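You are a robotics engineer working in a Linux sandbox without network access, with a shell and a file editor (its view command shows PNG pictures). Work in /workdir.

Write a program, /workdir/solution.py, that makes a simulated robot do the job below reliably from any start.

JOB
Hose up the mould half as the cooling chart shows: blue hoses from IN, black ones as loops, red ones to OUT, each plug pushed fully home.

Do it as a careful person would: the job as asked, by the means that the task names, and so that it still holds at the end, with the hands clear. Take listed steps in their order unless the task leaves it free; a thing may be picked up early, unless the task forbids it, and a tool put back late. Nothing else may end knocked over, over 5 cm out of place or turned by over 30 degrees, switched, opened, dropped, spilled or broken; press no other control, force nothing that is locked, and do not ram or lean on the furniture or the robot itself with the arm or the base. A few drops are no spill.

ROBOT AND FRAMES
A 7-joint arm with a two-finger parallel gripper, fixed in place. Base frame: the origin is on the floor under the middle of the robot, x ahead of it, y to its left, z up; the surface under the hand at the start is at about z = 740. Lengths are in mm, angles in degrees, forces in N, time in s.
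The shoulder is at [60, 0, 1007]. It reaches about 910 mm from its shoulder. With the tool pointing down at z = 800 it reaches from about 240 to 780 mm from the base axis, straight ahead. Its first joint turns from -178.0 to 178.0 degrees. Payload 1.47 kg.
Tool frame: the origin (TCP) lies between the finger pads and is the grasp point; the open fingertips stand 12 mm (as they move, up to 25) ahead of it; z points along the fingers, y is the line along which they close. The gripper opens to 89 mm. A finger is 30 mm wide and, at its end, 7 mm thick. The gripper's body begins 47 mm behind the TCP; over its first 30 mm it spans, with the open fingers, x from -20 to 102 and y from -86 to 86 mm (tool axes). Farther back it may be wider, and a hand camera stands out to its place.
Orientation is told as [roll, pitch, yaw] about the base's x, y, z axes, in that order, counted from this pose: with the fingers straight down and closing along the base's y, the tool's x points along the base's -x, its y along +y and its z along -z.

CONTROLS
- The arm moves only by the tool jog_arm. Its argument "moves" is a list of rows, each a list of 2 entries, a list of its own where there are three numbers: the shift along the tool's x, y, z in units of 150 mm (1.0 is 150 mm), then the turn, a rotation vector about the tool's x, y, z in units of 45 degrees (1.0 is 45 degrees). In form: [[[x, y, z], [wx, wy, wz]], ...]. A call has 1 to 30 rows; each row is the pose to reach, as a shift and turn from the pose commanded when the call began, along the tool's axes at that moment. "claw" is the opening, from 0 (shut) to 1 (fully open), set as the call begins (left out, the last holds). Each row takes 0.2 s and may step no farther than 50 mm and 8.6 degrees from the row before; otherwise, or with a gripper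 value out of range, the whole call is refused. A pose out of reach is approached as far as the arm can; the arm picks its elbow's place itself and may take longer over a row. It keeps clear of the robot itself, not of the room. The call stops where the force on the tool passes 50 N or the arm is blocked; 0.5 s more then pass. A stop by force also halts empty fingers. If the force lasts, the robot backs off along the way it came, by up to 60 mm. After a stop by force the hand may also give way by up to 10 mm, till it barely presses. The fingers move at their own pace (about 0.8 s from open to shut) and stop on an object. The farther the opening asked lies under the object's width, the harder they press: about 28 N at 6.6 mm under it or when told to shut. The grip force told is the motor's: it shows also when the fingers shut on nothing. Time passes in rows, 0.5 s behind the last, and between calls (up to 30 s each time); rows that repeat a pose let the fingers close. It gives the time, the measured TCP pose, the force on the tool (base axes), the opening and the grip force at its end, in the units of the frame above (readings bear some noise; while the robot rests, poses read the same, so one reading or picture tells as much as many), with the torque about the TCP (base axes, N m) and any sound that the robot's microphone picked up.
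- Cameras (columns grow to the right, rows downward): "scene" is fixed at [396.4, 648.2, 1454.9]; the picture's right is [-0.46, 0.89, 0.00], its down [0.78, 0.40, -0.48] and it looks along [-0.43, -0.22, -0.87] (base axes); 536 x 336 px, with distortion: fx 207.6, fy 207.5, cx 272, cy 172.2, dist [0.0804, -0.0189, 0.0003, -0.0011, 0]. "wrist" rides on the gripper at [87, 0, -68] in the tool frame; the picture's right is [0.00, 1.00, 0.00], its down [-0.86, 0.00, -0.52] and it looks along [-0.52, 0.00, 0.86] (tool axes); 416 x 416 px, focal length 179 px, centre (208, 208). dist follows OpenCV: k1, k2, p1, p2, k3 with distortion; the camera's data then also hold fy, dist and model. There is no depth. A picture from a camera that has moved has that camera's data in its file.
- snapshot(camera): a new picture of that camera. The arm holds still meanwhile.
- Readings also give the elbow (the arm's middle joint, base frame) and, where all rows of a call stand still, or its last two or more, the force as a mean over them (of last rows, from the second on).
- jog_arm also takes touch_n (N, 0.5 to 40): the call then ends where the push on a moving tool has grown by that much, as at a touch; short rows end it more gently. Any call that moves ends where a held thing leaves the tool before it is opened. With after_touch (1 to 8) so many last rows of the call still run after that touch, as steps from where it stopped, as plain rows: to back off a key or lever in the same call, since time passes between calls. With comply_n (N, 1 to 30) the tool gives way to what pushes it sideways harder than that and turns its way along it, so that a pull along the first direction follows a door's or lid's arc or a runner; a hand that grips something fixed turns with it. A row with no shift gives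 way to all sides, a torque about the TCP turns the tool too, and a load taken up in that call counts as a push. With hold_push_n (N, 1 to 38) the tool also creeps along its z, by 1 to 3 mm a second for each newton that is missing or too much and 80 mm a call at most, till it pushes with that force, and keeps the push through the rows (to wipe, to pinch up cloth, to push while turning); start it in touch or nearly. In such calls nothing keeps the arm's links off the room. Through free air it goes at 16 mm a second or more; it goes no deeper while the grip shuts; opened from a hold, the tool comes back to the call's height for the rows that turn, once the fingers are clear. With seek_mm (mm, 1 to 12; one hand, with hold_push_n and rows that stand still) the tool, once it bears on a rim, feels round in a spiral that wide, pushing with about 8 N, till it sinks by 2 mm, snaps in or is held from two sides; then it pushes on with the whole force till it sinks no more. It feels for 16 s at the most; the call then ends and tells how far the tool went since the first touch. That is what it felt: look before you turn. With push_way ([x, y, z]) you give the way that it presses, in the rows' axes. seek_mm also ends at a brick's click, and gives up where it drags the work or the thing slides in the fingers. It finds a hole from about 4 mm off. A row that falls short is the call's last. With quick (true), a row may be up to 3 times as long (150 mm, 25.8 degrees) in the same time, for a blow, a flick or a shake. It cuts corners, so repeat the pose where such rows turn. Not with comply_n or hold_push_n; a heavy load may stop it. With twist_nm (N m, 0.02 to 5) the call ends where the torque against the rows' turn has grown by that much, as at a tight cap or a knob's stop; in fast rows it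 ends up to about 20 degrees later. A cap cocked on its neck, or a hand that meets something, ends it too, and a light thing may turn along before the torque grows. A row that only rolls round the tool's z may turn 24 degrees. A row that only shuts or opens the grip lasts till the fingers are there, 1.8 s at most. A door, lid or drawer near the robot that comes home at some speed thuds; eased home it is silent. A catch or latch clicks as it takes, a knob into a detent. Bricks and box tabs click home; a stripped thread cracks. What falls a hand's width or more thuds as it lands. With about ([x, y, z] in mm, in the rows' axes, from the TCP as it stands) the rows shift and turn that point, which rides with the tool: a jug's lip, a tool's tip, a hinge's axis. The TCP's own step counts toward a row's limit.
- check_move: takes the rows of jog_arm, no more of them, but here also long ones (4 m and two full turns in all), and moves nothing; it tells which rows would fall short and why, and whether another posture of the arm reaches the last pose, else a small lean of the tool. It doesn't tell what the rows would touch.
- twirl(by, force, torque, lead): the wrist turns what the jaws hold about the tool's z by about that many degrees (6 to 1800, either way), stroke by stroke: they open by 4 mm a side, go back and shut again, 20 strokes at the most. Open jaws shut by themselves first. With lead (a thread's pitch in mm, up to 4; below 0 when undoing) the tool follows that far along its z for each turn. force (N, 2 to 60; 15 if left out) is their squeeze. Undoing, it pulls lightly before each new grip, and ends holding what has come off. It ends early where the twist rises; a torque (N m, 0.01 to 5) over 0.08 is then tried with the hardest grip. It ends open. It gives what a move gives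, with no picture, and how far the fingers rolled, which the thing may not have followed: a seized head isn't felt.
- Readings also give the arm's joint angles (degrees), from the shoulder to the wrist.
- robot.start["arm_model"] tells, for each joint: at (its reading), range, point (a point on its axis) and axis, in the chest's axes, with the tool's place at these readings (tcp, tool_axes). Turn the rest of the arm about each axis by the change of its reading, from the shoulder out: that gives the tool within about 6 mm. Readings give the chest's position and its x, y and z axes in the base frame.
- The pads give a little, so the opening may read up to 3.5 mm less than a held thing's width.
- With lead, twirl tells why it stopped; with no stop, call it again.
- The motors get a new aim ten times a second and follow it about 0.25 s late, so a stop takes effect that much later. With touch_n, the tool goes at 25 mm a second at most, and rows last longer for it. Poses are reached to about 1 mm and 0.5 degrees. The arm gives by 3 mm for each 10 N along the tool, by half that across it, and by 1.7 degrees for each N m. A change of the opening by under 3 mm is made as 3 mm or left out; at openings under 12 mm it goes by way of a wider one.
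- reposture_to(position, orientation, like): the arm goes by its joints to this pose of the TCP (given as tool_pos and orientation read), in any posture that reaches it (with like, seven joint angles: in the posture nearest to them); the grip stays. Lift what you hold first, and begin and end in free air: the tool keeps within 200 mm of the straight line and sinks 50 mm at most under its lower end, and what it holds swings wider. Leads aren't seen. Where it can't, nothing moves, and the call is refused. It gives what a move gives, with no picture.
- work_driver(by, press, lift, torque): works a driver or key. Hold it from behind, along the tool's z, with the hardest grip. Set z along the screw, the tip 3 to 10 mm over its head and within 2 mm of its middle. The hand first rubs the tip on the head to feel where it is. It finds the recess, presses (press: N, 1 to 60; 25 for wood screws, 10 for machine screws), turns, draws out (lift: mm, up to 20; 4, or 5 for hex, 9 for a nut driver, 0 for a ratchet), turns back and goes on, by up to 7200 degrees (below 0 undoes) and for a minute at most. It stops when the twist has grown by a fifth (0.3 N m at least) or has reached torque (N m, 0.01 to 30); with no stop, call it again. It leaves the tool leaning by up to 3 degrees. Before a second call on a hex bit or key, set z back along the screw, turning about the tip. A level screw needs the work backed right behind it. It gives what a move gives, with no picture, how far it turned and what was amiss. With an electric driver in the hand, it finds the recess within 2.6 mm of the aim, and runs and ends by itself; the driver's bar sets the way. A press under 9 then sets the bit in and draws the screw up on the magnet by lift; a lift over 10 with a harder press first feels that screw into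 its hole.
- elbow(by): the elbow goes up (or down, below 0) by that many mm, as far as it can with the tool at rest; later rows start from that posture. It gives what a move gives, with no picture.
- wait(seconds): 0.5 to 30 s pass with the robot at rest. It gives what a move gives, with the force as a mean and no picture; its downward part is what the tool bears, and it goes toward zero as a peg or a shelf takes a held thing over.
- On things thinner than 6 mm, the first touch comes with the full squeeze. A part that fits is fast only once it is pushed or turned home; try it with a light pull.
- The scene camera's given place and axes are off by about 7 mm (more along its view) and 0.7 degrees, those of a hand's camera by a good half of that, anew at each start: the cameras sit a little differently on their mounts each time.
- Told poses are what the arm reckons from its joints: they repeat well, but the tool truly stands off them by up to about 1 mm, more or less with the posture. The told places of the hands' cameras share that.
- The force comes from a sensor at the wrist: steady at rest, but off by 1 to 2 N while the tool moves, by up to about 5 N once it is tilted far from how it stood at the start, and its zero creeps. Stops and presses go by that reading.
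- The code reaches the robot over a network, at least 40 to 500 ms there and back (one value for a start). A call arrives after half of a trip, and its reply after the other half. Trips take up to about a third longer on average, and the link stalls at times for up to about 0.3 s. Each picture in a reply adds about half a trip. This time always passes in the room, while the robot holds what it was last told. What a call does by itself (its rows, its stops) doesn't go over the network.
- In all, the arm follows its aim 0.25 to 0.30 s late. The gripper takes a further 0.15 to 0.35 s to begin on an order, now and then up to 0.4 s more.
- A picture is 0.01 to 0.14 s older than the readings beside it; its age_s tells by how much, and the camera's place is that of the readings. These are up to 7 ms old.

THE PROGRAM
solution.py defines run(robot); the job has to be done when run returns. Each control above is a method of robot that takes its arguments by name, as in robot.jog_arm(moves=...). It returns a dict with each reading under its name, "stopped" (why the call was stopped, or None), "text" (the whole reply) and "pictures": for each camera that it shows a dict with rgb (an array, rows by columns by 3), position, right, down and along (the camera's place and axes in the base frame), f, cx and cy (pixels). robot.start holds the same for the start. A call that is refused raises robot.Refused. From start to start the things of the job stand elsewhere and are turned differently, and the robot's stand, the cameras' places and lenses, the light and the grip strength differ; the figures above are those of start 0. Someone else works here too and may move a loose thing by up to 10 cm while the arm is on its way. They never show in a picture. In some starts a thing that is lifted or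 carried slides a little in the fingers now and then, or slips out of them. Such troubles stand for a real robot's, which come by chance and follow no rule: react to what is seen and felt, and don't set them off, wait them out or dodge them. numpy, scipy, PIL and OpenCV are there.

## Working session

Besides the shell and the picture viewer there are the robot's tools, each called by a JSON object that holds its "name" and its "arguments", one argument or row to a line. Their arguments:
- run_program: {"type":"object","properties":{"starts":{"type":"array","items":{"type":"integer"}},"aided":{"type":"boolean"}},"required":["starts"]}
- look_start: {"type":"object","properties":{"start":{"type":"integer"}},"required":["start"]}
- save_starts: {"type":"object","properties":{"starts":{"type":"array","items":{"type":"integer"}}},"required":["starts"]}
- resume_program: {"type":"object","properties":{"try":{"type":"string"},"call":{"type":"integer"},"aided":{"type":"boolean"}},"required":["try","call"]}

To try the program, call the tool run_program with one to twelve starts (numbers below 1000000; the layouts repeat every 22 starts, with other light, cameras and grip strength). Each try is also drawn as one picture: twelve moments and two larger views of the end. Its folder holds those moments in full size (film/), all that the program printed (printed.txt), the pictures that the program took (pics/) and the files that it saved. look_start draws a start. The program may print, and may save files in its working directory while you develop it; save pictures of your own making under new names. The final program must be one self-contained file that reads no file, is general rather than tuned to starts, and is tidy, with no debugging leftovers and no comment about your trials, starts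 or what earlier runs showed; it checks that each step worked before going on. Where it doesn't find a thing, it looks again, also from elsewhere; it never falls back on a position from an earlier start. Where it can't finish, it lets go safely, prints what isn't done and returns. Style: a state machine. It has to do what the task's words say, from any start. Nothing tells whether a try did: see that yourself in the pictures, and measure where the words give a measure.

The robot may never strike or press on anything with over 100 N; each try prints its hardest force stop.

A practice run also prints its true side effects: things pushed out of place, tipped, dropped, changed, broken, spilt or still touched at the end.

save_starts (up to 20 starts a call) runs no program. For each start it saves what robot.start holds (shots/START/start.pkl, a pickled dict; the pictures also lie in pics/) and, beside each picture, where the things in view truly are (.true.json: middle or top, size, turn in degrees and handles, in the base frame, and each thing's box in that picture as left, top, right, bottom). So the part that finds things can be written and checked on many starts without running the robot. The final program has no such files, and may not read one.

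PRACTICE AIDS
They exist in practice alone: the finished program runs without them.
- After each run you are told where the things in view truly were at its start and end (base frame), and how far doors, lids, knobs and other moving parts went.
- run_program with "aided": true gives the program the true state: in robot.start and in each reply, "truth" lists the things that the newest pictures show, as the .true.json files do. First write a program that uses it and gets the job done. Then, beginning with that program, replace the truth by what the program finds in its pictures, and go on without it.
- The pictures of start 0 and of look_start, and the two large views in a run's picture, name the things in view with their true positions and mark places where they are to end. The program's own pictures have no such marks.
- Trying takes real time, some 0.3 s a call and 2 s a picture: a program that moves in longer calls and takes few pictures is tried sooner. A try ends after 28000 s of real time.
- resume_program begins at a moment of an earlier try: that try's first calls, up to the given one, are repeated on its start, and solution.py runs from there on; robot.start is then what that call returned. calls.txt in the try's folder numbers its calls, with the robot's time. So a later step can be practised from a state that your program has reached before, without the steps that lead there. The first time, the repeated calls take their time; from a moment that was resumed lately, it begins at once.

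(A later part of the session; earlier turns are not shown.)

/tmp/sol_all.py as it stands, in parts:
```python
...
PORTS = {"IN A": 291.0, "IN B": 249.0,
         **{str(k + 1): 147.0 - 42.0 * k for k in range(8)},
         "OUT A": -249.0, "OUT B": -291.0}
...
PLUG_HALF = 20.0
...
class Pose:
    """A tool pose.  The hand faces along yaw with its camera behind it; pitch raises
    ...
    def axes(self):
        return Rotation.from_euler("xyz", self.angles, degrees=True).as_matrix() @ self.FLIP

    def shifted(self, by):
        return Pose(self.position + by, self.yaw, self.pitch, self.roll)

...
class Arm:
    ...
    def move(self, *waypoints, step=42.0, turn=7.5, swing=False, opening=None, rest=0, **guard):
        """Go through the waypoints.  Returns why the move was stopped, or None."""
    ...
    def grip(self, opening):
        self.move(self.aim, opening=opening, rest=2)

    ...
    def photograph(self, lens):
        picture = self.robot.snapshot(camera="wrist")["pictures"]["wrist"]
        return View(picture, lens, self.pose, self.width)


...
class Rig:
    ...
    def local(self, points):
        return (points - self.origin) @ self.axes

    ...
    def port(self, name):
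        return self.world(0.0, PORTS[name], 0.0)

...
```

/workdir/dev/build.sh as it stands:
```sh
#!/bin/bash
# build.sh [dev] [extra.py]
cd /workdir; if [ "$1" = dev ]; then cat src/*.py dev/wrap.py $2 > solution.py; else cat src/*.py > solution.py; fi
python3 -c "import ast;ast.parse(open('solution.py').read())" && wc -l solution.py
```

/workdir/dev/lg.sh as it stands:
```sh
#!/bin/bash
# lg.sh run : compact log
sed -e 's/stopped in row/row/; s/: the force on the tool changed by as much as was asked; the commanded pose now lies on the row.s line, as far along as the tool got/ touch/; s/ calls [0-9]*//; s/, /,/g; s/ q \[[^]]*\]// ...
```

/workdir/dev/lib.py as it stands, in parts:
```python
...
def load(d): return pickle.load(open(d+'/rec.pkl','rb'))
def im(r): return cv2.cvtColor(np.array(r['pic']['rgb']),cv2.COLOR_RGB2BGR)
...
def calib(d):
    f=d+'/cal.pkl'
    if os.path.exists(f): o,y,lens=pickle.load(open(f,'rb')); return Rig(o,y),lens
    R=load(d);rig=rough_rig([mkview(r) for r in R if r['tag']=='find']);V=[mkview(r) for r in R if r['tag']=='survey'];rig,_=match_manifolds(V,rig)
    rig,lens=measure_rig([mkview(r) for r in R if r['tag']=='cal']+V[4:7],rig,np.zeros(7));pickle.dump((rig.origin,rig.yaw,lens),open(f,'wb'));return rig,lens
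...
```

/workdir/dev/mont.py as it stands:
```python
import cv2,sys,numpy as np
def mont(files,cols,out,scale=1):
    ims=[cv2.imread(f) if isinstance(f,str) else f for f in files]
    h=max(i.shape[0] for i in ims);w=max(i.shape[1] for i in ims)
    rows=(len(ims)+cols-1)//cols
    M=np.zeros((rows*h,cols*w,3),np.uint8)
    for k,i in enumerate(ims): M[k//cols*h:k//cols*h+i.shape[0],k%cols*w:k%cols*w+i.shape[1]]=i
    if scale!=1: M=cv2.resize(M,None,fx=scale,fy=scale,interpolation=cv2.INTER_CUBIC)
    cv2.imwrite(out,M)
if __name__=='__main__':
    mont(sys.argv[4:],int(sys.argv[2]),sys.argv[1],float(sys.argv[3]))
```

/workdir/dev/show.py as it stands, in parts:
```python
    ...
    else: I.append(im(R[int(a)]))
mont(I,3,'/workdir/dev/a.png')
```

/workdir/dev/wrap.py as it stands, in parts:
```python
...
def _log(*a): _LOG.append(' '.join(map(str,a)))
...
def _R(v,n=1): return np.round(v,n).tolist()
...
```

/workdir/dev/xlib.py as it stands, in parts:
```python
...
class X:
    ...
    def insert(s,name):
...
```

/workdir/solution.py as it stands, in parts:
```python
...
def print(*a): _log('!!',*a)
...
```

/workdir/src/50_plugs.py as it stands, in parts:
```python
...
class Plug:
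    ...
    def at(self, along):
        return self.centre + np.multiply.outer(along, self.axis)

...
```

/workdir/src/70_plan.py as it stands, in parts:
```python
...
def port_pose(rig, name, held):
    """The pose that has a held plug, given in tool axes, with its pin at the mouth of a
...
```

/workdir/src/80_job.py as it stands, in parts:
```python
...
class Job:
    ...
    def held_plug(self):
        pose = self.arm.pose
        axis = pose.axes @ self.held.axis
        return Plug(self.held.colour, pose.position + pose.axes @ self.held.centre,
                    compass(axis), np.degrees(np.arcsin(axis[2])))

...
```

{"name": "run_program", "arguments": {
  "starts": [7,15,16,20,6,4],
  "aided": true
}}

```text
start 7: the program ran to its end; ended at 1108 s after 706 calls; force stops 0; side effects: cool red a on the floor; cool red b on the floor; picture: runs/019_start7/film.png
truly, at the start (base frame, mm): blue hose middle [662.0, 82.0, 744.0]; blue hose plug middle [701.0, 257.0, 748.0], turned -15.0 degrees; blue hose plug middle [623.0, -94.0, 748.0], turned -177.0 degrees; blue hose middle [624.0, -2.0, 744.0]; blue hose plug middle [662.0, 174.0, 748.0], turned -15.0 degrees; blue hose plug middle [587.0, -178.0, 748.0], turned -176.0 degrees; black hose middle [475.0, 91.0, 744.0]; black hose plug middle [461.0, 240.0, 748.0], turned 3.0 degrees; black hose plug middle [489.0, -58.0, 748.0], turned -170.0 degrees; black hose middle [469.0, -455.0, 747.0]; black hose plug middle [448.0, -307.0, 748.0], turned 0.0 degrees; black hose plug middle [484.0, -604.0, 748.0], turned -172.0 degrees; red hose middle [464.0, -416.0, 745.0]; red hose plug middle [511.0, -243.0, 748.0], turned 172.0 degrees; red hose plug middle [431.0, -592.0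, 748.0], turned -7.0 degrees; red hose middle [649.0, -361.0, 744.0]
truly, at the end (base frame, mm): blue hose middle [579.0, -30.0, 778.0]; blue hose plug middle [665.0, 65.0, 788.0], turned -76.0 degrees; blue hose plug middle [665.0, -121.0, 788.0], turned -93.0 degrees; blue hose middle [574.0, 32.0, 775.0]; blue hose plug middle [664.0, -37.0, 788.0], turned 91.0 degrees; blue hose plug middle [665.0, 107.0, 788.0], turned -159.0 degrees; black hose middle [588.0, -147.0, 781.0]; black hose plug middle [665.0, -79.0, 788.0], turned -92.0 degrees; black hose plug middle [664.0, -205.0, 788.0], turned -117.0 degrees; black hose middle [588.0, -230.0, 782.0]; black hose plug middle [665.0, -289.0, 788.0], turned -90.0 degrees; black hose plug middle [664.0, -163.0, 789.0], turned -80.0 degrees; red hose middle [246.0, -379.0, 8.0]; red hose middle [579.0, -339.0, 788.0]; red hose plug middle [665.0, -433.0, 788.0], turned -90.0 degrees; red hose plug middle [664.0, -247.0, 788.0], turned -90.0 degrees

start 15: the program ran to its end; ended at 1180 s after 706 calls; force stops 0; side effects: none; picture: runs/019_start15/film.png
truly, at the start (base frame, mm): blue hose middle [245.0, 582.0, 744.0]; blue hose plug middle [115.0, 707.0, 748.0], turned 44.0 degrees; blue hose plug middle [376.0, 458.0, 748.0], turned -118.0 degrees; blue hose middle [191.0, 480.0, 744.0]; blue hose plug middle [56.0, 597.0, 748.0], turned -119.0 degrees; blue hose plug middle [313.0, 348.0, 748.0], turned 12.0 degrees; black hose middle [165.0, 456.0, 747.0]; black hose plug middle [32.0, 521.0, 748.0], turned -121.0 degrees; black hose plug middle [310.0, 432.0, 748.0], turned 79.0 degrees; black hose middle [400.0, 203.0, 744.0]; black hose plug middle [304.0, 318.0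, 748.0], turned 38.0 degrees; black hose plug middle [495.0, 88.0, 748.0], turned -135.0 degrees; red hose middle [635.0, 134.0, 744.0]; red hose plug middle [538.0, 285.0, 748.0], turned -147.0 degrees; red hose plug middle [731.0, -18.0, 748.0], turned 33.0 degrees; red hose middle [597.0, 214.0, 747.0]
truly, at the end (base frame, mm): blue hose middle [291.0, 458.0, 776.0]; blue hose middle [244.0, 498.0, 773.0]; black hose middle [436.0, 324.0, 780.0]; black hose plug middle [533.0, 336.0, 788.0], turned -45.0 degrees; black hose middle [378.0, 383.0, 779.0]; black hose plug middle [473.0, 395.0, 788.0], turned -45.0 degrees; red hose middle [510.0, 238.0, 778.0]; red hose plug middle [635.0, 235.0, 788.0], turned 133.0 degrees; red hose plug middle [503.0, 366.0, 788.0], turned 136.0 degrees; red hose middle [551.0, 189.0, 781.0]; red hose plug middle [664.0, 205.0, 789.0], turned 146.0 degrees; red hose plug middle [562.0, 307.0, 788.0], turned -63.0 degrees

start 16: the program ran to its end; ended at 1163 s after 761 calls; force stops 0; side effects: none; picture: runs/019_start16/film.png
truly, at the start (base frame, mm): blue hose middle [282.0, 413.0, 744.0]; blue hose plug middle [399.0, 276.0, 748.0], turned -124.0 degrees; blue hose middle [202.0, 470.0, 744.0]; blue hose plug middle [320.0, 334.0, 748.0], turned -124.0 degrees; black hose middle [208.0, 403.0, 744.0]; black hose plug middle [307.0, 290.0, 748.0], turned -134.0 degrees; black hose middle [497.0, 93.0, 744.0]; black hose plug middle [390.0, 198.0, 748.0], turned 44.0 degrees; black hose plug middle [604.0, -12.0, 748.0], turned -129.0 degrees; red hose middle [527.0, 244.0, 745.0]; red hose plug middle [430.0, 395.0, 748.0], turned -146.0 degrees; red hose plug middle [641.0, 105.0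, 748.0], turned 44.0 degrees; red hose middle [604.0, 128.0, 748.0]; red hose plug middle [563.0, 303.0, 748.0], turned 11.0 degrees; red hose plug middle [649.0, -47.0, 748.0], turned -161.0 degrees
truly, at the end (base frame, mm): blue hose middle [279.0, 463.0, 774.0]; blue hose middle [325.0, 423.0, 777.0]; black hose middle [414.0, 347.0, 781.0]; black hose plug middle [509.0, 360.0, 788.0], turned 172.0 degrees; black hose middle [471.0, 289.0, 781.0]; black hose plug middle [479.0, 390.0, 788.0], turned 53.0 degrees; black hose plug middle [568.0, 300.0, 788.0], turned -43.0 degrees; red hose middle [546.0, 202.0, 779.0]; red hose plug middle [539.0, 330.0, 788.0], turned -45.0 degrees; red hose plug middle [669.0, 199.0, 788.0], turned -69.0 degrees; red hose middle [588.0, 153.0, 780.0]; red hose plug middle [598.0, 271.0, 788.0], turned -46.0 degrees; red hose plug middle [700.0, 169.0, 788.0], turned -63.0 degrees

start 20: the program ran to its end; ended at 1233 s after 786 calls; force stops 0; side effects: none; picture: runs/019_start20/film.png
truly, at the start (base frame, mm): blue hose middle [499.0, 90.0, 747.0]; blue hose plug middle [468.0, 265.0, 748.0], turned -147.0 degrees; blue hose plug middle [495.0, -89.0, 748.0], turned -9.0 degrees; blue hose middle [476.0, 122.0, 744.0]; blue hose plug middle [531.0, 293.0, 748.0], turned -21.0 degrees; blue hose plug middle [424.0, -50.0, 748.0], turned 168.0 degrees; black hose middle [401.0, 254.0, 744.0]; black hose plug middle [407.0, 404.0, 748.0], turned -4.0 degrees; black hose plug middle [394.0, 105.0, 748.0], turned -177.0 degrees; black hose middle [319.0, -213.0, 750.0]; black hose plug middle [344.0, -66.0, 748.0], turned -14.0 degrees; black hose plug middle [300.0, -362.0, 748.0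], turned 177.0 degrees; red hose middle [352.0, -220.0, 745.0]; red hose plug middle [291.0, -51.0, 748.0], turned 20.0 degrees; red hose plug middle [392.0, -395.0, 748.0], turned -169.0 degrees; red hose middle [456.0, -374.0, 744.0]
truly, at the end (base frame, mm): blue hose middle [425.0, 131.0, 773.0]; blue hose plug middle [515.0, 63.0, 788.0], turned 88.0 degrees; blue hose plug middle [515.0, 207.0, 788.0], turned 91.0 degrees; blue hose middle [429.0, 69.0, 775.0]; blue hose plug middle [515.0, 165.0, 788.0], turned -88.0 degrees; blue hose plug middle [515.0, -21.0, 788.0], turned -92.0 degrees; black hose middle [439.0, -46.0, 777.0]; black hose plug middle [514.0, -105.0, 787.0], turned -84.0 degrees; black hose plug middle [514.0, 21.0, 788.0], turned -89.0 degrees; black hose middle [438.0, -125.0, 782.0]; black hose plug middle [514.0, -189.0, 787.0], turned -91.0 degrees; black hose plug middle [515.0, -63.0, 788.0], turned -89.0 degrees; red hose middle [429.0, -241.0, 782.0]; red hose plug middle [515.0, -333.0, 788.0], turned 89.0 degrees; red hose plug middle [515.0, -147.0, 788.0], turned 73.0 degrees; red hose middle [423.0, -305.0, 781.0]

start 6: the program ran to its end; ended at 1269 s after 716 calls; force stops 0; side effects: none; picture: runs/019_start6/film.png
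truly, at the start (base frame, mm): blue hose middle [476.0, 379.0, 745.0]; blue hose plug middle [331.0, 486.0, 748.0], turned -126.0 degrees; blue hose plug middle [626.0, 280.0, 748.0], turned 56.0 degrees; blue hose middle [351.0, 489.0, 744.0]; blue hose plug middle [204.0, 593.0, 748.0], turned 52.0 degrees; blue hose plug middle [497.0, 385.0, 748.0], turned -78.0 degrees; black hose middle [364.0, 359.0, 744.0]; black hose plug middle [237.0, 439.0, 748.0], turned 56.0 degrees; black hose plug middle [490.0, 278.0, 748.0], turned -117.0 degrees; black hose middle [590.0, 54.0, 744.0]; black hose plug middle [466.0, 137.0, 748.0], turned 54.0 degrees; black hose plug middle [715.0, -30.0, 748.0], turned -119.0 degrees; red hose middle [673.0, 41.0, 744.0]; red hose plug middle [529.0, 149.0, 748.0], turned 50.0 degrees; red hose plug middle [816.0, -67.0, 748.0], turned 49.0 degrees; red hose middle [598.0, 119.0, 744.0]
truly, at the end (base frame, mm): blue hose middle [431.0, 387.0, 779.0]; blue hose plug middle [555.0, 384.0, 788.0], turned 135.0 degrees; blue hose plug middle [424.0, 516.0, 788.0], turned 135.0 degrees; blue hose middle [385.0, 427.0, 775.0]; blue hose plug middle [496.0, 444.0, 788.0], turned 104.0 degrees; blue hose plug middle [394.0, 546.0, 788.0], turned 137.0 degrees; black hose middle [520.0, 312.0, 781.0]; black hose plug middle [526.0, 414.0, 788.0], turned -45.0 degrees; black hose plug middle [615.0, 325.0, 788.0], turned -72.0 degrees; black hose middle [579.0, 252.0, 782.0]; black hose plug middle [674.0, 265.0, 788.0], turned -30.0 degrees; black hose plug middle [585.0, 355.0, 788.0], turned 132.0 degrees; red hose middle [694.0, 117.0, 782.0]; red hose plug middle [806.0, 134.0, 788.0], turned -42.0 degrees; red hose plug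 middle [704.0, 236.0, 788.0], turned -33.0 degrees; red hose middle [652.0, 167.0, 781.0]

start 4: the program ran to its end; ended at 1846 s after 882 calls; force stops 0; side effects: none; picture: runs/019_start4/film.png
truly, at the start (base frame, mm): blue hose middle [345.0, 511.0, 744.0]; blue hose plug middle [263.0, 671.0, 748.0], turned 24.0 degrees; blue hose plug middle [427.0, 351.0, 748.0], turned -105.0 degrees; blue hose middle [428.0, 419.0, 747.0]; blue hose plug middle [305.0, 549.0, 748.0], turned 36.0 degrees; blue hose plug middle [547.0, 284.0, 748.0], turned -138.0 degrees; black hose middle [370.0, 314.0, 744.0]; black hose plug middle [231.0, 370.0, 748.0], turned 66.0 degrees; black hose plug middle [508.0, 257.0, 748.0], turned -107.0 degrees; black hose middle [573.0, -6.0, 744.0]; black hose plug middle [457.0, 89.0, 748.0], turned 49.0 degrees; black hose plug middle [688.0, -102.0, 748.0], turned -125.0 degrees; red hose middle [743.0, 63.0, 744.0]; red hose plug middle [619.0, 192.0, 748.0], turned 41.0 degrees; red hose plug middle [868.0, -67.0, 748.0], turned 39.0 degrees; red hose middle [701.0, 38.0, 744.0]
truly, at the end (base frame, mm): blue hose middle [396.0, 352.0, 778.0]; blue hose plug middle [520.0, 349.0, 788.0], turned 135.0 degrees; blue hose plug middle [389.0, 480.0, 788.0], turned 138.0 degrees; blue hose middle [349.0, 392.0, 773.0]; blue hose plug middle [358.0, 509.0, 788.0], turned 133.0 degrees; blue hose plug middle [461.0, 408.0, 788.0], turned 138.0 degrees; black hose middle [485.0, 277.0, 780.0]; black hose plug middle [580.0, 290.0, 788.0], turned -17.0 degrees; black hose plug middle [490.0, 378.0, 788.0], turned 131.0 degrees; black hose middle [542.0, 218.0, 782.0]; black hose plug middle [550.0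, 319.0, 788.0], turned 16.0 degrees; black hose plug middle [638.0, 229.0, 788.0], turned -46.0 degrees; red hose middle [658.0, 82.0, 781.0]; red hose plug middle [770.0, 99.0, 788.0], turned -42.0 degrees; red hose plug middle [668.0, 200.0, 788.0], turned -11.0 degrees; red hose middle [610.0, 136.0, 780.0]
```

```bash
cd /workdir; cp solution.py dev/sol_019.py
cat > dev/sum.py <<'EOF'
import sys,re,glob
# compact summary: one token per step, details for anything odd
for d in sys.argv[1:]:
  for f in sorted(glob.glob(f'/workdir/runs/{d}*/log.txt')):
    out=[];T=0
    for l in open(f):
        l=l.rstrip().replace(', ',',')
        m=re.match(r'(\d+) (\w+) t (\d+) - (\d+)',l)
        if m:
            T=m[4]
            if m[2]=='survey': out.append(f'\n s{m[1]}({N})')
            continue
        if l.startswith('  plugs'): N=l.split()[1];continue
        m=re.match(r'  take (\w+) (\S+) (\S+) (\S+) cost (\S+) -> (.*?) (landing|lean)',l)
        if m: out.append(f'{m[1][:3]}{m[2]}y{m[3]}c{m[5]}>{m[6]}'+(' pull' if 'pull' in l else ''));continue
        m=re.match(r'  slide (\S+) held (\S+)( true (\S+))?',l)
        if m:
            if m[1]=='None' or abs(float(m[1]))>2.1: out.append(f'slide {m[1]} {m[2]} {m[4]}')
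            continue
        m=re.match(r'  push .* \(0,0\) True (\S+) (\S+)',l)
        if m: out.append('ok'+m[1].split(':')[1]);continue
        if 'chart shows' in l:
            if l.count('IN A to 1')+l.count('IN B to 3')+l.count('2 to 5')+l.count('4 to 7')+l.count('6 to OUT A')+l.count('8 to OUT B')==6: continue
        l=re.sub(r"stopped in row \d+: the force on the tool changed.*got","touch",l)
        out.append(l.strip()[:260])
    s=' '.join(out)
    if '-v' not in sys.argv:
        L=s.split('\n');s='\n'.join(x for x in L if not re.fullmatch(r' s\d+\(\d+\) \S+( [AB])?( pull)? ok\d+ ?',x) and x.strip())
        s+='\n snap '+' '.join(re.findall(r'ok(\d+)',' '.join(L)))
    print('==',f.split('/')[-2],'T',T);print(s)
EOF
python3 dev/sum.py 019
```

```text
== 019_start15 T 1180
 s13(11) drag [-211,390,-39] [46.0,20.0,0.0] o 26.0 pr -15.0 0.0 cost [1.0,1.3] 
 s31(9) drag [-194,314,-39] [46.0,20.0,0.0] o 26.0 pr -15.0 9.0 cost [2.4,2.8] 
 s83(2) drag [-62,-364,-38] [-88.0,19.0,0.0] o 20.0 pr 0.0 0.0 cost [0.5,1.0] 
 s102(0) !! All hoses are plugged in.
 snap 18 20 24 25 25 34 15 18 29 26 22 19
== 019_start16 T 1162
 s54(5) bla[-202,-170,-39]y-110c0.1>7 push 7 (0,0) False -4.5:-0 -1.5:-0 0.8:3 1.0:7 0.9:15 0.9:18 -6.7:-0 off [-0.2,-0.6] push 7 (0,4) False -3.9:-0 -1.2:0 1.2:2 2.2:5 3.4:9 3.9:14 4.3:19 4.7:24 4.9:28 5.0:33 5.4:37 6.9:37 8.5:38 9.2:38 -7.2:0 off [-0.1,3.3] push 7 (0,-4) False -4.0:0 -1.1:-0 1.9:0 3.1:3 3.1:10 3.1:14 3.2:21 -7.6:-0 off [-0.5,-4.0] push 7 (4,0) False -4.6:0 -1.3:0 1.9:-0 3.3:4 3.4:11 3.4:14 3.2:21 -6.9:0 off [4.3,-0.6] push 7 (-4,0) False -4.7:0 -1.4:0 2.0:0 3.4:3 3.4:9 3.4:15 3.1:21 -6.9:-0 off [-4.4,-0.8] push 7 (0,8) False -4.5:0 -0.9:0 1.6:0 3.2:4 3.3:11 3.3:14 3.3:21 -7.3:0 off [-0.3,7.1] push 7 (0,-8) False -4.6:0 -1.0:0 1.5:0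 3.2:3 3.2:9 3.2:14 3.3:21 -6.8:0 off [0.2,-8.6] !! plug_in: the plug did not go into port 7 
 s67(4) drag [-98,-171,-44] [-132.0,28.0,0.0] o 20.0 pr 0.0 0.0 cost [0.8,1.4] stop: touch [-98,-171,-22] [-0.0,-0.3,0.8] 
 s100(0) !! All hoses are plugged in.
 snap 23 17 27 27 23 28 16 38 16 26 21 30
== 019_start20 T 1232
 s70(3) red[-226,-307,-40]y-107c0.2>OUT A push OUT A (0,0) False -2.5:0 0.6:0 1.1:5 1.2:9 1.1:13 1.2:17 4.6:18 4.9:23 4.9:24 5.0:29 5.2:33 5.3:36 5.9:39 11.6:33 -5.4:-0 off [-1.2,1.0] push OUT A (0,4) False -2.0:0 1.0:0 3.2:0 6.7:0 7.6:4 8.6:7 9.4:10 9.7:14 10.9:17 11.0:20 11.3:25 11.5:30 11.5:31 12.2:36 -5.5:0 off [-1.2,4.8] push OUT A (0,-4) False -2.6:0 0.5:0 3.7:0 6.9:1 6.9:5 7.0:10 7.0:12 7.0:17 -5.7:-0 off [-1.3,-3.3] push OUT A (4,0) False -2.5:0 0.5:0 3.3:0 6.8:0 7.0:5 7.0:8 9.5:9 9.8:14 10.6:17 10.7:19 11.0:24 11.1:28 11.5:32 11.9:35 -5.3:-0 off [2.5,0.4] push OUT A (-4,0) False -2.7:0 0.4:0 3.9:0 6.4:0 6.9:5 6.9:8 7.0:13 7.0:17 7.0:22 -5.7:0 off [-6.0,0.1] push OUT A (0,8) False -2.3:0 0.1:0 3.7:0 6.4:0 7.0:4 7.0:9 7.0:12 7.0:17 -5.5:0 off [-1.8,8.4] push OUT A (0,-8) False -2.5:0 0.4:0 3.6:0 6.7:-0 7.0:5 7.0:7 7.1:12 7.1:16 7.3:21 -5.2:-0 off [-1.6,-7.5] !! plug_in: the plug did not go into port OUT A 
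 s97(0) !! All hoses are plugged in.
 snap 24 29 24 25 18 25 21 38 18 29 18 22
== 019_start4 T 1845
 s4(12) drag [-37,5,-40] [-73.0,-53.0,0.0] o 26.0 pr -15.0 22.0 cost [2.1,2.6] 
 s9(12) blu[-110,-55,-39]y-100c0.6>IN A pull push IN A (0,0) False 0.9:7 0.8:14 0.7:19 -4.1:-0 off [-0.6,1.1] push IN A (0,4) False -2.1:0 0.7:1 0.7:8 0.8:13 0.7:19 -3.8:0 off [-0.6,5.2] push IN A (0,-4) False -1.4:-0 0.6:0 2.4:5 3.3:8 3.5:16 3.8:17 4.4:22 5.1:27 5.5:31 6.1:34 6.4:37 6.7:37 7.4:38 8.0:38 -4.5:-0 off [-0.5,-2.8] push IN A (4,0) False -1.8:0 1.5:0 2.4:4 2.4:10 2.4:16 2.3:21 -4.7:-0 off [3.7,0.7] push IN A (-4,0) False -2.1:0 1.0:0 2.3:4 2.4:10 2.3:16 2.4:22 -4.5:0 off [-4.7,1.4] push IN A (0,8) False -1.8:0 1.2:0 2.3:4 2.3:10 2.3:16 2.3:18 -4.5:0 off [-0.7,9.1] push IN A (0,-8) False -1.9:0 1.5:0 2.2:5 2.3:11 2.3:15 2.2:21 -5.0:-0 off [-0.4,-7.2] !! plug_in: the plug did not go into port IN A 
 s19(12) blu[-109,326,-40]y59c0.6>1 pull slide 2.25 [10.1,19.2] [11.6,0.6,19.5] ok22 
 s34(10) drag [13,385,-44] [-181.0,-38.0,0.0] o 20.0 pr 0.0 0.0 cost [0.7,1.7] 
 s82(4) drag [-108,-153,-44] [-88.0,-19.0,0.0] o 20.0 pr 0.0 0.0 cost [0.5,1.0] 
 s101(2) drag [-51,-124,-40] [-132.0,28.0,0.0] o 26.0 pr 15.0 -16.0 cost [1.5,2.2] stop: touch [-128,-112,11] [4.9,-0.2,-0.3] !! drag: the arm fell short of its aim (touch) stop: touch [-125,-113,-12] [2.7,-0.4,0.9] 
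 s107(2) drag [-115,-146,-44] [-88.0,19.0,0.0] o 20.0 pr 0.0 0.0 cost [0.6,1.0] stop: touch [-136,-145,7] [5.1,-2.0,0.1] !! drag: the arm fell short of its aim (touch) 
 s113(2) drag [-110,-255,-44] [-93.0,-160.0,0.0] o 20.0 pr 0.0 0.0 cost [0.8,1.8] 
 s132(0) !! All hoses are plugged in.
 snap 22 16 28 21 22 18 28 18 15 26 28 17
== 019_start6 T 1268
 s4(12) drag [-36,-53,-40] [-88.0,-19.0,0.0] o 26.0 pr 15.0 22.0 cost [1.9,2.3] 
 s9(12) blu[-124,-79,-40]y-81c0.0>1 pull slide 4.0 [10.3,17.7] [13.2,1.3,19.0] !! carry: the plug has slid in the fingers 
 s32(10) drag [-134,41,-40] [-73.0,53.0,0.0] o 26.0 pr 0.0 0.0 cost [0.2,0.6] 
 s107(0) !! All hoses are plugged in.
 snap 21 24 29 24 29 25 27 16 19 32 26 24
== 019_start7 T 1108
 s4(12) drag [-37,-5,-40] [-73.0,-53.0,0.0] o 26.0 pr 15.0 22.0 cost [2.3,2.8] 
 s22(10) drag [16,382,-43] [-181.0,38.0,0.0] o 20.0 pr 0.0 0.0 cost [0.6,1.5] 
 s55(6) bla[-226,-124,-41]y103c0.0>7 pull heard thud,thud ok19 
 s70(2) drag [-83,-142,-44] [-73.0,-53.0,0.0] o 20.0 pr 0.0 0.0 cost [0.7,1.2] 
 s89(0) !! choose_hose: no red hose was found 
 s93(0) !! choose_hose: no red hose was found 
 s97(0) !! choose_hose: no red hose was found 
 s101(0) !! choose_hose: no red hose was found 
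 s105(0) !! choose_hose: no red hose was found 
 s109(0) !! choose_hose: no red hose was found 
 s113(0) !! choose_hose: no red hose was found 
 s117(0) !! choose_hose: no red hose was found dev abort
 snap 15 32 30 18 18 24 19 27 24 18
```

View /workdir/runs/019_start16/film.png

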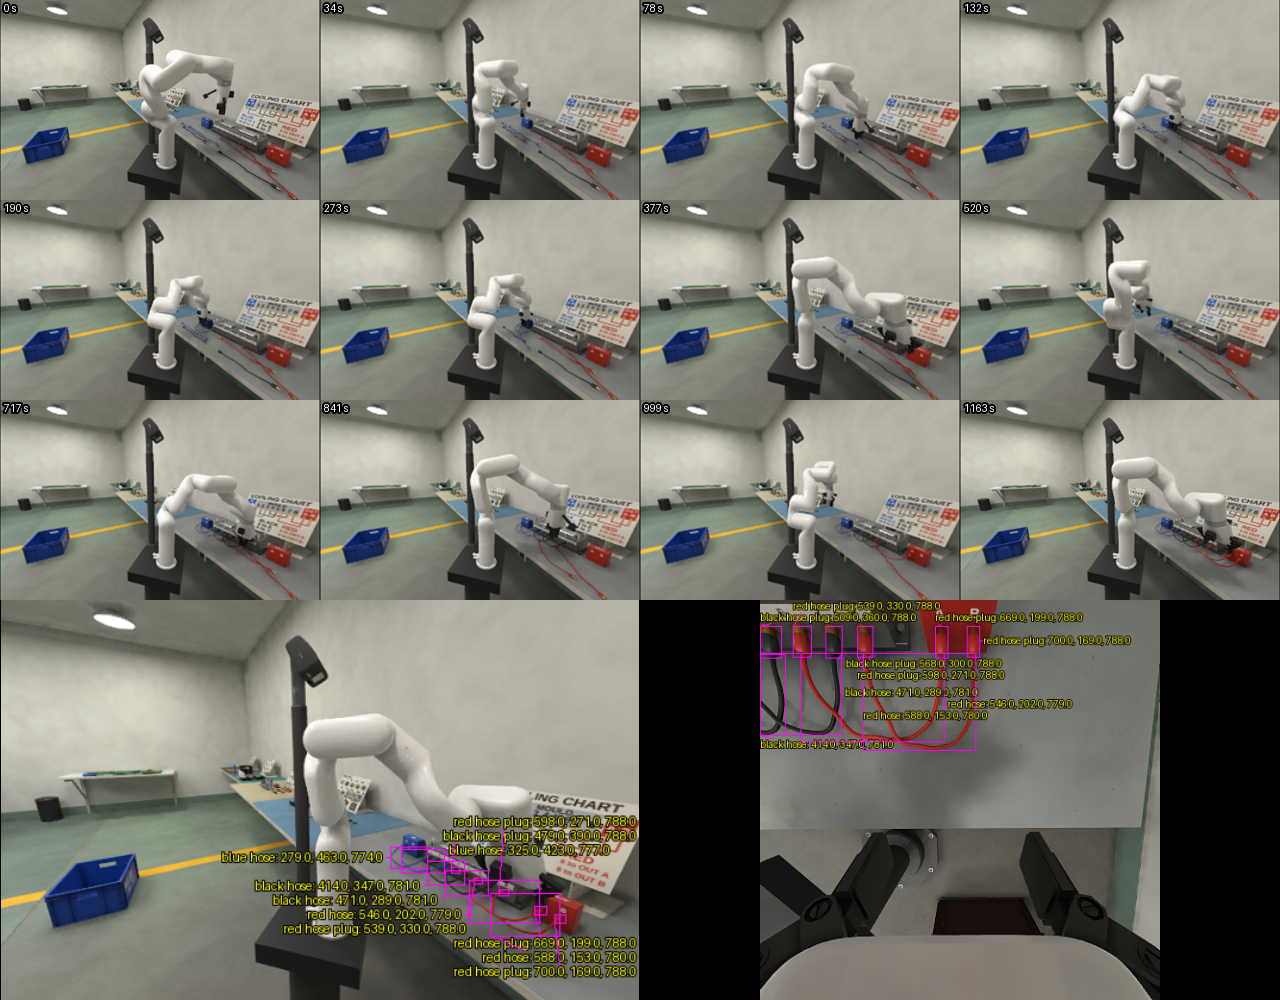

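```bash
cd /workdir && cat > dev/t_inhand.py <<'EOF'
import sys,re; sys.path.insert(0,'/workdir/dev')
from lib import *
first=True
for d in sorted(glob.glob(f'/workdir/runs/{sys.argv[1]}*')):
    R=load(d);L=open(d+'/log.txt').read().split('\n');o=[]
    for r in R:
        if r['tag']!='carry': continue
        p,q=r['pose'];P=Pose(p,q[2],-q[1],q[0]);c,lean=r['held'];w=P.position+P.axes@c
        T=[t for t in r['truth'] if 'plug' in t['name']]
        if not T: continue
        t=min(T,key=lambda t:np.linalg.norm(t['centre']-w))
        if first: print(t);first=False
        e=(t['centre']-w)@P.axes
        i=next(k for k,l in enumerate(L) if l.startswith(f"{r['step']} carry"));m=re.match(r'  push (.*) \(0, 0\) (\w+) (\S+)',L[i+1])
        if m and np.linalg.norm(e)<9: o.append(f"{m[1]}:{m[3] if m[2]=='True' else 'FAIL'} e{e[0]:.1f},{e[2]:.1f} t{t['tilt']:.0f} w{r['width']}")
    print(d[-7:],*o,sep=' | ')
    del R
EOF
python3 dev/t_inhand.py 019
```

```text
{'name': 'blue hose plug', 'centre': [317.0, 479.0, 823.0], 'size': [17.0, 17.0, 40.0], 'yaw': -46.0, 'tilt': 90, 'foot_top_z': [814.0, 832.0]}
start15 | 1:5.1:18 e1.0,-0.8 t90 w16.8 | IN A:6.2:20 e0.7,0.3 t90 w15.5 | 3:6.2:24 e1.1,-0.6 t93 w16.8 | IN B:6.6:25 e0.5,0.1 t91 w16.0 | 2:5.3:25 e1.3,-1.0 t94 w16.8 | 5:7.1:34 e0.2,0.4 t84 w16.8 | 4:4.8:15 e0.9,0.2 t90 w16.8 | 7:8.3:18 e0.6,0.8 t86 w16.0 | 6:6.2:29 e0.2,-0.6 t93 w16.4 | OUT A:6.3:26 e0.2,0.0 t94 w15.5 | 8:5.9:22 e-0.1,-0.1 t90 w16.8 | OUT B:6.5:19 e-0.3,0.4 t88 w16.4
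start16 | 1:5.7:23 e0.5,-1.5 t90 w16.8 | IN A:5.3:17 e0.2,-1.2 t91 w15.9 | IN B:5.2:27 e0.5,-1.0 t90 w16.8 | 3:5.6:27 e0.0,-1.6 t87 w16.5 | 5:5.3:23 e1.6,-1.7 t90 w16.8 | 2:5.4:28 e0.8,-0.9 t88 w16.8 | 4:4.4:16 e1.5,-1.4 t91 w16.8 | 7:FAIL e0.3,-1.2 t84 w15.9 | 7:6.1:38 e0.6,-0.6 t84 w15.6 | OUT A:5.4:16 e0.2,-0.9 t90 w16.8 | 6:6.3:26 e-0.0,-0.4 t90 w15.9 | OUT B:5.4:21 e0.4,-1.8 t91 w16.8 | 8:6.1:30 e-0.2,-1.1 t90 w15.9
start20 | 1:4.8:24 e-0.1,0.8 t93 w15.6 | IN A:5.9:29 e-0.0,0.8 t90 w16.4 | 3:5.3:24 e-0.1,-0.3 t93 w16.9 | IN B:5.4:25 e0.4,1.0 t90 w16.1 | 5:4.4:18 e0.5,1.3 t90 w15.6 | 2:5.0:25 e0.2,0.4 t90 w16.4 | 4:6.0:21 e-0.7,1.6 t90 w15.6 | 7:6.3:38 e-0.5,0.4 t84 w16.1 | 6:5.9:18 e-0.5,0.4 t90 w16.9 | OUT A:FAIL e-0.4,1.2 t85 w16.1 | OUT A:6.6:29 e-0.8,1.2 t90 w16.9 | OUT B:5.6:22 e-0.4,0.1 t92 w15.6
_start4 | IN A:FAIL e0.8,-2.3 t98 w15.5 | 1:6.0:22 e1.4,0.8 t87 w15.5 | IN A:5.6:16 e0.9,-0.1 t88 w16.9 | IN B:5.7:28 e1.1,0.1 t91 w16.6 | 3:6.3:21 e1.0,-0.6 t90 w15.8 | 5:5.3:22 e1.7,-0.1 t90 w16.9 | 2:7.9:18 e1.2,0.0 t87 w16.6 | 4:5.6:28 e1.1,0.0 t91 w16.9 | 7:5.6:18 e0.4,1.1 t84 w15.8 | OUT B:6.1:28 e0.7,-0.1 t90 w16.9 | 8:6.5:17 e-0.1,-0.9 t90 w16.9
_start6 | 1:4.7:21 e0.4,0.1 t90 w16.8 | IN A:5.4:24 e-0.3,0.6 t90 w15.5 | IN B:5.7:29 e0.3,0.5 t87 w15.5 | 3:5.5:24 e-0.9,-0.5 t90 w16.8 | 5:5.5:29 e0.2,-0.2 t90 w16.8 | 2:4.7:25 e0.4,0.4 t88 w16.0 | 7:4.1:27 e0.2,-0.6 t90 w16.8 | 4:4.7:16 e0.3,0.2 t88 w16.0 | OUT A:5.0:19 e0.3,0.3 t90 w15.5 | OUT B:4.5:26 e-0.7,-0.3 t92 w16.8 | 8:4.6:24 e-0.7,0.5 t90 w16.8
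_start7 | IN A:6.9:15 e1.0,-0.1 t90 w16.8 | 1:5.2:32 e0.5,0.0 t89 w16.4 | IN B:5.4:30 e1.1,-0.1 t90 w16.8 | 3:5.4:18 e1.0,0.1 t93 w16.0 | 5:4.7:18 e1.0,0.0 t90 w16.8 | 2:5.2:24 e0.9,-0.2 t87 w16.0 | 7:5.2:19 e0.8,0.1 t87 w15.6 | 4:5.4:27 e0.4,-0.2 t88 w16.8 | OUT A:5.8:24 e0.0,0.3 t91 w16.8
```

```bash
cd /workdir
cat > dev/mk_takes.py <<'EOF'
import sys,re; sys.path.insert(0,'/workdir/dev')
from lib import *
out=[]
for d in sorted(glob.glob(f'/workdir/runs/{sys.argv[1]}*')):
    R=load(d);rig,lens=calib(d)
    for s in sorted({r['step'] for r in R if r['tag']=='take'}):
        S=[r for r in R if r['step']==s]
        if len(S)<4: continue
        nxt=R[R.index(S[-1])+1] if False else R[[id(x) for x in R].index(id(S[-1]))+1]
        def tp(r,w):
            T=[t for t in r['truth'] if 'plug' in t['name']]
            t=min(T,key=lambda t:np.linalg.norm(t['centre']-w),default=None)
            return t if t and np.linalg.norm(t['centre']-w)<12 else None
        def held(r):
            p,q=r['pose'];P=Pose(p,q[2],-q[1],q[0]);return P.position+P.axes@r['held'][0],P
        w,P=held(S[3]);w0=w+P.axes[:,2]*24
        t0=tp(S[2],w0) or tp(S[1],w0) or tp(S[0],w0);t1=tp(S[3],w);t2=tp(nxt,held(nxt)[0]) if nxt['tag']=='carry' else None
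        out.append(dict(d=d,step=s,recs=S+[nxt],t=[t0,t1,t2],yaw=P.yaw+180,cal=(rig.origin,rig.yaw,lens)))
    print(d[-7:],*['/'.join(str(t['tilt']) if t else '-' for t in o['t'])+(f"z{o['t'][0]['centre'][2]-740:.0f}" if o['t'][0] else '') for o in out if o['d']==d])
pickle.dump(out,open(f'/workdir/dev/takes{sys.argv[1]}.pkl','wb'))
EOF
python3 dev/mk_takes.py 019
```

```text
start15 90/90/90z8 90/90/90z9 90/90/93z8 90/90/91z9 90/90/94z8 84/84/84z9 90/90/90z9 84/86/86z9 90/90/93z8 90/90/94z9 90/90/90z9 90/88/88z9
start16 90/90/90z8 90/90/91z9 90/90/90z9 88/87/87z9 90/90/90z9 89/88/88z9 90/90/91z8 84/84/84z9 85/84/84z9 90/90/90z9 90/90/90z9 90/90/91z9 90/90/90z9
start20 84/84/93z8 90/90/90z9 90/90/93z9 90/90/90z9 90/90/90z8 89/90/90z9 90/90/90z8 84/84/84z9 90/90/90z9 86/85/85z9 90/90/90z8 90/90/-z8 89/89/92z9
_start4 83/83/98z8 86/86/87z8 88/87/88z9 90/90/91z9 90/90/90z9 90/90/90z9 88/87/87z9 90/90/91z8 84/84/84z9 -/-/- -/-/- 90/90/90z9 90/90/90z9
_start6 87/87/90z8 90/90/90z8 90/90/90z9 88/87/87z9 90/90/90z9 90/90/90z8 89/88/88z9 90/90/90z8 89/88/88z9 90/90/90z9 88/87/-z9 90/90/92z9 90/90/90z9
_start7 90/90/90z8 89/88/89z9 90/90/90z9 85/84/93z9 90/90/90z9 89/87/87z9 87/86/87z8 88/88/88z9 92/91/91z9 -/-/-
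```

```bash
cd /workdir && cat > dev/t_zoom.py <<'EOF'
import sys; sys.path.insert(0,'/workdir/dev')
from lib import *
T=pickle.load(open('/workdir/dev/takes019.pkl','rb'));I=[]
S=[o for o in T if o['t'][2]];S.sort(key=lambda o:o['t'][2]['tilt'])
for o in S[:5]+S[12:50:6]+S[-6:]:
    r=o['recs'][4];a=cv2.resize(im(r)[190:290,175:241],None,fx=3.2,fy=3.2,interpolation=cv2.INTER_CUBIC)
    cv2.putText(a,f"{o['t'][2]['tilt']} s{o['d'][-2:]}",(3,16),0,.55,(0,255,0),1);I.append(a)
mont(I[:18],6,'/workdir/dev/a.png')
EOF
python3 dev/t_zoom.py
```

```text
(no output)
```

View /workdir/dev/a.png

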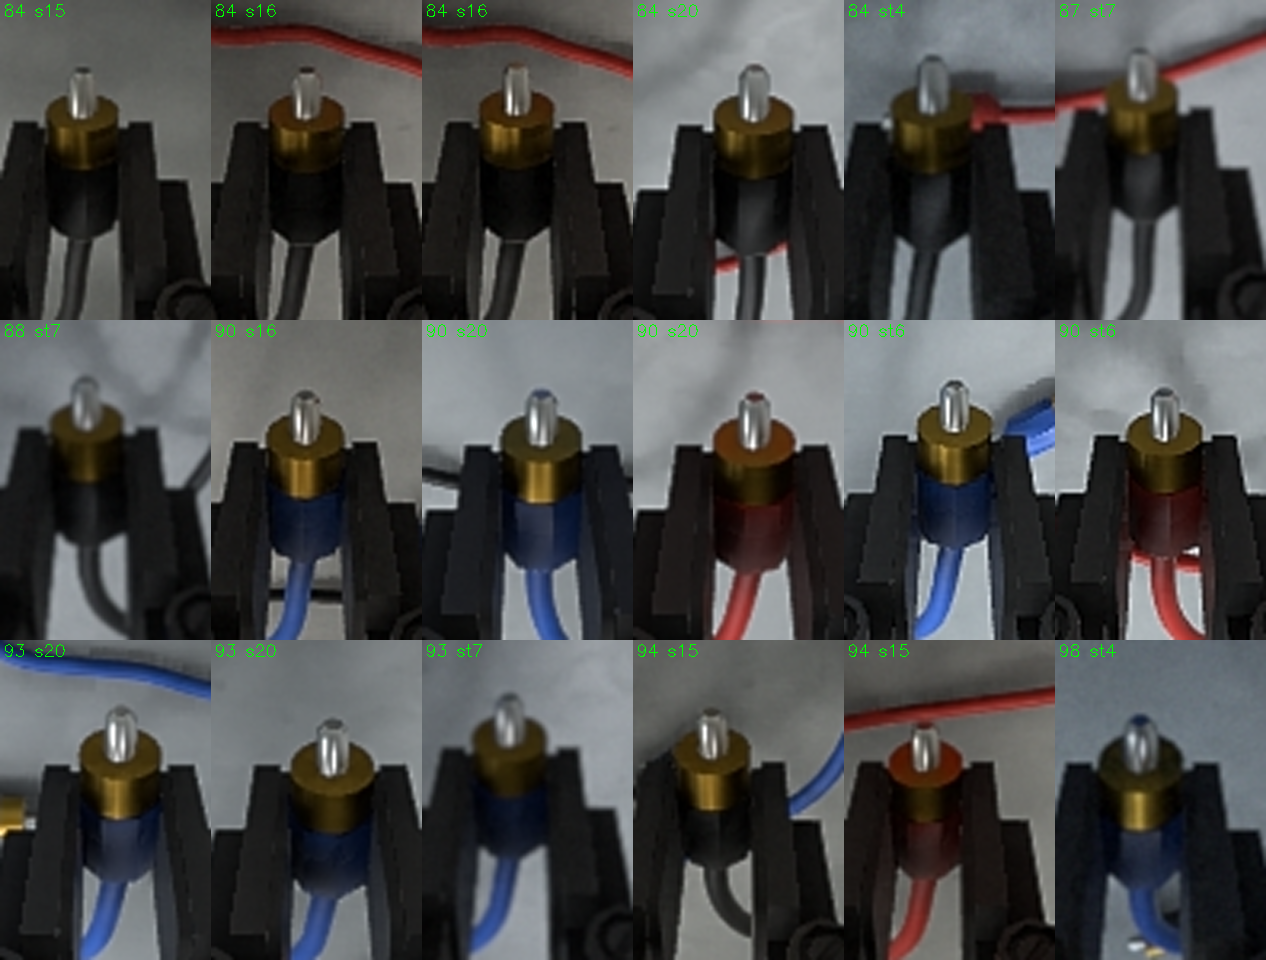

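```bash
cd /workdir && grep -E " (carry|plug_in) t" runs/019_start15/log.txt | head -2 | cut -c1-70; grep -m3 slide runs/019_start15/log.txt
cat > dev/x2.py <<'EOF'


def _setup(J,d,colour,port,held,lean=0.0):
    o,y,J.lens=_pk.load(open(f'/workdir/runs/{d}/cal.pkl','rb'));J.rig=Rig(o,y);J.port=port;J.held=Plug(colour,[held[0],0,held[1]],0.0,lean);J.state='x';J.arm.opening=0.0
def _truth(J):
    J.arm.photograph(J.lens);w=J.held_plug().centre;T=[t for t in J.truth if 'plug' in t['name']]
    t=min(T,key=lambda t:np.linalg.norm(t['centre']-w));return f"true e{_R((t['centre']-w)@J.arm.pose.axes)} rig{_R(J.rig.local(np.array(t['centre']))-[0,PORTS[J.port],0])} t{t['tilt']}"
def _hook(J):
    _setup(J,'019_start15','blue','1',(10.9,16.5));arm,rig=J.arm,J.rig
    def pose(depth,left,up,pitch,yaw):
        p=port_pose(rig,J.port,J.held);p=Pose(p.position,p.yaw+yaw,p.pitch-pitch,p.roll)
        return p.shifted(rig.port(J.port)+rig.axes@[depth,left,up]-p.position-p.axes@J.held.at(PLUG_HALF))
    def push(pitch,yaw,limit=36):
        arm.move(pose(-9,0,0,pitch,yaw),step=12.);arm.move(pose(-4,0,0,pitch,yaw),rest=2);f0=arm.force;o=np.array([-4.,0,0]);f=np.zeros(3);tr=[]
        while o[0]<34:
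            s=3. if -f[0]<9 else 1.2
            o+=[s,.25*f[1],.25*f[2]+.27*s*(-f[0]>2.5)];arm.move(pose(*o,pitch,yaw),rest=1);f=(arm.force-f0)@rig.axes
            tr.append(f"{rig.local(J.held_plug().at(PLUG_HALF))[0]:.1f}:{-f[0]:.0f}"+arm.heard)
            if 'snap' in arm.heard or -f[0]>limit: break
        _log('pitch',pitch,'yaw',yaw,*tr[-4:],'lat',_R(f[1:]),'off',_R(o[1:]))
        return o,f0
    def out(o,f0,pitch,yaw):
        arm.move(pose(9,o[1],0,pitch,yaw),rest=1);m=0
        for d in np.arange(6,-30,-3.):
            arm.move(pose(d,o[1],0,pitch,yaw),rest=1);f=(arm.force-f0)@rig.inward;m=max(m,f)
            if d<0 and f<2: break
        arm.move(pose(-15,0,0,pitch,yaw),rest=1);_log('  pull',round(m),_truth(J))
    _log(_truth(J))
    for pitch,yaw in ((0,0),(2,0),(5,0),(-3,0),(8,0),(-6,0),(2,4),(11,0),(-9,0),(2,8)):
        out(*push(pitch,yaw),pitch,yaw)
    o,f0=push(1,0,limit=11);_log(_truth(J))
    arm.move(pose(6,o[1],0,1,0),rest=1);arm.grip(21.);_log('released',_truth(J));arm.move(arm.aim,rest=10);_log(_truth(J))
    raise SystemExit
EOF
dev/build.sh dev dev/x2.py
```

```text
11 carry t 119 - 121 pics 25 calls 66 q [79, 22, -18, 111, 9, 48, 11] 
12 plug_in t 121 - 143 pics 25 calls 82 q [74, 24, -16, 90, 7, 67, 10]
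  slide 1.5 held [9.2, 17.9] true [9.6, 0.3, 17.5]
  slide 0.75 held [9.2, 17.9] true [10.2, -0.1, 17.1]
  slide 1.25 held [9.3, 18.0] true [9.9, 0.3, 17.9]
1657 solution.py
```

```bash
cd /workdir && sed -i 's/(10.9,16.5)/(10.2,17.9)/' dev/x2.py && dev/build.sh dev dev/x2.py; sed -n 64,68p runs/019_start15/calls.txt
```

```text
1657 solution.py
64 118.6 s jog_arm
65 121.0 s jog_arm
66 121.2 s snapshot
67 123.8 s jog_arm
68 125.1 s jog_arm
```

{"name": "resume_program", "arguments": {
  "try": "runs/019_start15",
  "call": 66,
  "aided": true
}}

```text
start 15: the program ran to its end; ended at 415 s after 276 calls; force stops 0; side effects: none; picture: runs/020_start15/film.png
truly, at the start (base frame, mm): blue hose middle [245.0, 582.0, 744.0]; blue hose plug middle [115.0, 707.0, 748.0], turned 44.0 degrees; blue hose plug middle [376.0, 458.0, 748.0], turned -118.0 degrees; blue hose middle [191.0, 480.0, 744.0]; blue hose plug middle [56.0, 597.0, 748.0], turned -119.0 degrees; blue hose plug middle [313.0, 348.0, 748.0], turned 12.0 degrees; black hose middle [165.0, 456.0, 747.0]; black hose plug middle [32.0, 521.0, 748.0], turned -121.0 degrees; black hose plug middle [310.0, 432.0, 748.0], turned 79.0 degrees; black hose middle [400.0, 203.0, 744.0]; black hose plug middle [304.0, 318.0, 748.0], turned 38.0 degrees; black hose plug middle [495.0, 88.0, 748.0], turned -135.0 degrees; red hose middle [635.0, 134.0, 744.0]; red hose plug middle [538.0, 285.0, 748.0], turned -147.0 degrees; red hose plug middle [731.0, -18.0, 748.0], turned 33.0 degrees; red hose middle [597.0, 214.0, 747.0]
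truly, at the end (base frame, mm): blue hose middle [245.0, 582.0, 744.0]; blue hose middle [198.0, 473.0, 757.0]; blue hose plug middle [41.0, 537.0, 749.0], turned 54.0 degrees; black hose middle [158.0, 459.0, 744.0]; black hose plug middle [20.0, 516.0, 748.0], turned 62.0 degrees; black hose plug middle [302.0, 423.0, 749.0], turned -98.0 degrees; black hose middle [400.0, 203.0, 744.0]; black hose plug middle [304.0, 318.0, 748.0], turned 38.0 degrees; black hose plug middle [495.0, 88.0, 748.0], turned -135.0 degrees; red hose middle [635.0, 134.0, 744.0]; red hose plug middle [731.0, -18.0, 748.0], turned 33.0 degrees; red hose middle [597.0, 214.0, 747.0]; cooling chart middle [697.0, 559.0, 915.0], turned -45.0 degrees
```

```bash
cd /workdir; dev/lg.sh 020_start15
```

```text
true e[0.0,-0.3,-0.4] rig[-61.3,1.4,35.1] t90
  heard snap
pitch 0 yaw 0 6.5:19 6.5:19 6.8:21 10.0:15snap lat [0.5,-2.9] off [-0.9,7.2]
  heard pop
  pull 15 true e[0.3,0.6,0.2] rig[-35.1,-0.7,-0.9] t90
  heard snap
pitch 2 yaw 0 6.5:20 6.5:19 6.8:22 10.2:15snap lat [0.5,-3.1] off [-0.7,9.5]
  heard pop
  pull 14 true e[0.3,0.1,-0.4] rig[-35.1,-0.7,-0.9] t92
  heard snap
pitch 5 yaw 0 6.5:21 6.5:22 7.0:23 10.3:18snap lat [0.1,-1.5] off [-1.8,9.3]
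  heard pop
  pull 18 true e[-0.3,-0.1,0.6] rig[-35.8,0.0,-2.9] t93
  heard snap
pitch -3 yaw 0 6.4:28 6.4:30 7.2:31 11.4:25snap lat [0.4,-3.5] off [-2.3,11.5]
  heard pop
  pull 15 true e[-0.9,0.3,-0.5] rig[-36.6,-0.7,1.1] t87
  heard snap
pitch 8 yaw 0 7.6:33 8.1:33 8.2:35 13.7:27snap lat [-0.1,-1.3] off [-2.3,13.7]
  heard pop
  pull 21 true e[-3.6,0.1,0.4] rig[-38.0,-0.7,-3.9] t93
pitch -6 yaw 0 9.1:24 9.4:25 10.1:32 10.9:38 lat [-2.5,-2.2] off [-2.3,9.5]
  pull 28 true e[-0.9,0.0,0.6] rig[-35.8,0.0,1.1] t84
  heard snap
pitch 2 yaw 4 7.1:18 7.6:21 7.9:22 10.7:17snap lat [0.8,-1.8] off [-1.6,8.8]
  heard pop
  pull 19 true e[-1.1,0.3,0.5] rig[-36.6,-2.1,-1.9] t91
pitch 11 yaw 0 5.8:31 6.0:32 6.4:34 6.6:37 lat [-0.6,1.8] off [-2.3,13.8]
  pull 15 true e[-1.5,0.4,0.8] rig[-36.6,-0.7,-4.9] t101
pitch -9 yaw 0 5.2:31 5.4:34 5.5:35 5.6:39 lat [-1.5,1.6] off [-3.8,9.3]
  pull 1 true e[-1.4,0.4,0.9] rig[-36.6,-0.7,2.1] t81
pitch 2 yaw 8 7.0:34 7.1:35 8.1:35 8.2:38 lat [-0.6,1.6] off [-2.4,13.8]
  pull 14 true e[-1.5,0.0,1.2] rig[-36.6,-3.5,-1.9] t92
pitch 1 yaw 0 3.4:3 4.8:7 5.9:9 6.2:11 lat [-0.5,1.2] off [-0.1,3.5]
true e[-0.9,0.2,0.3] rig[-14.6,-0.0,0.1] t90
released true e[-0.7,-1.1,1.0] rig[-15.3,0.7,-0.9] t94
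true e[-0.7,-1.1,1.0] rig[-15.3,0.7,-0.9] t94
```

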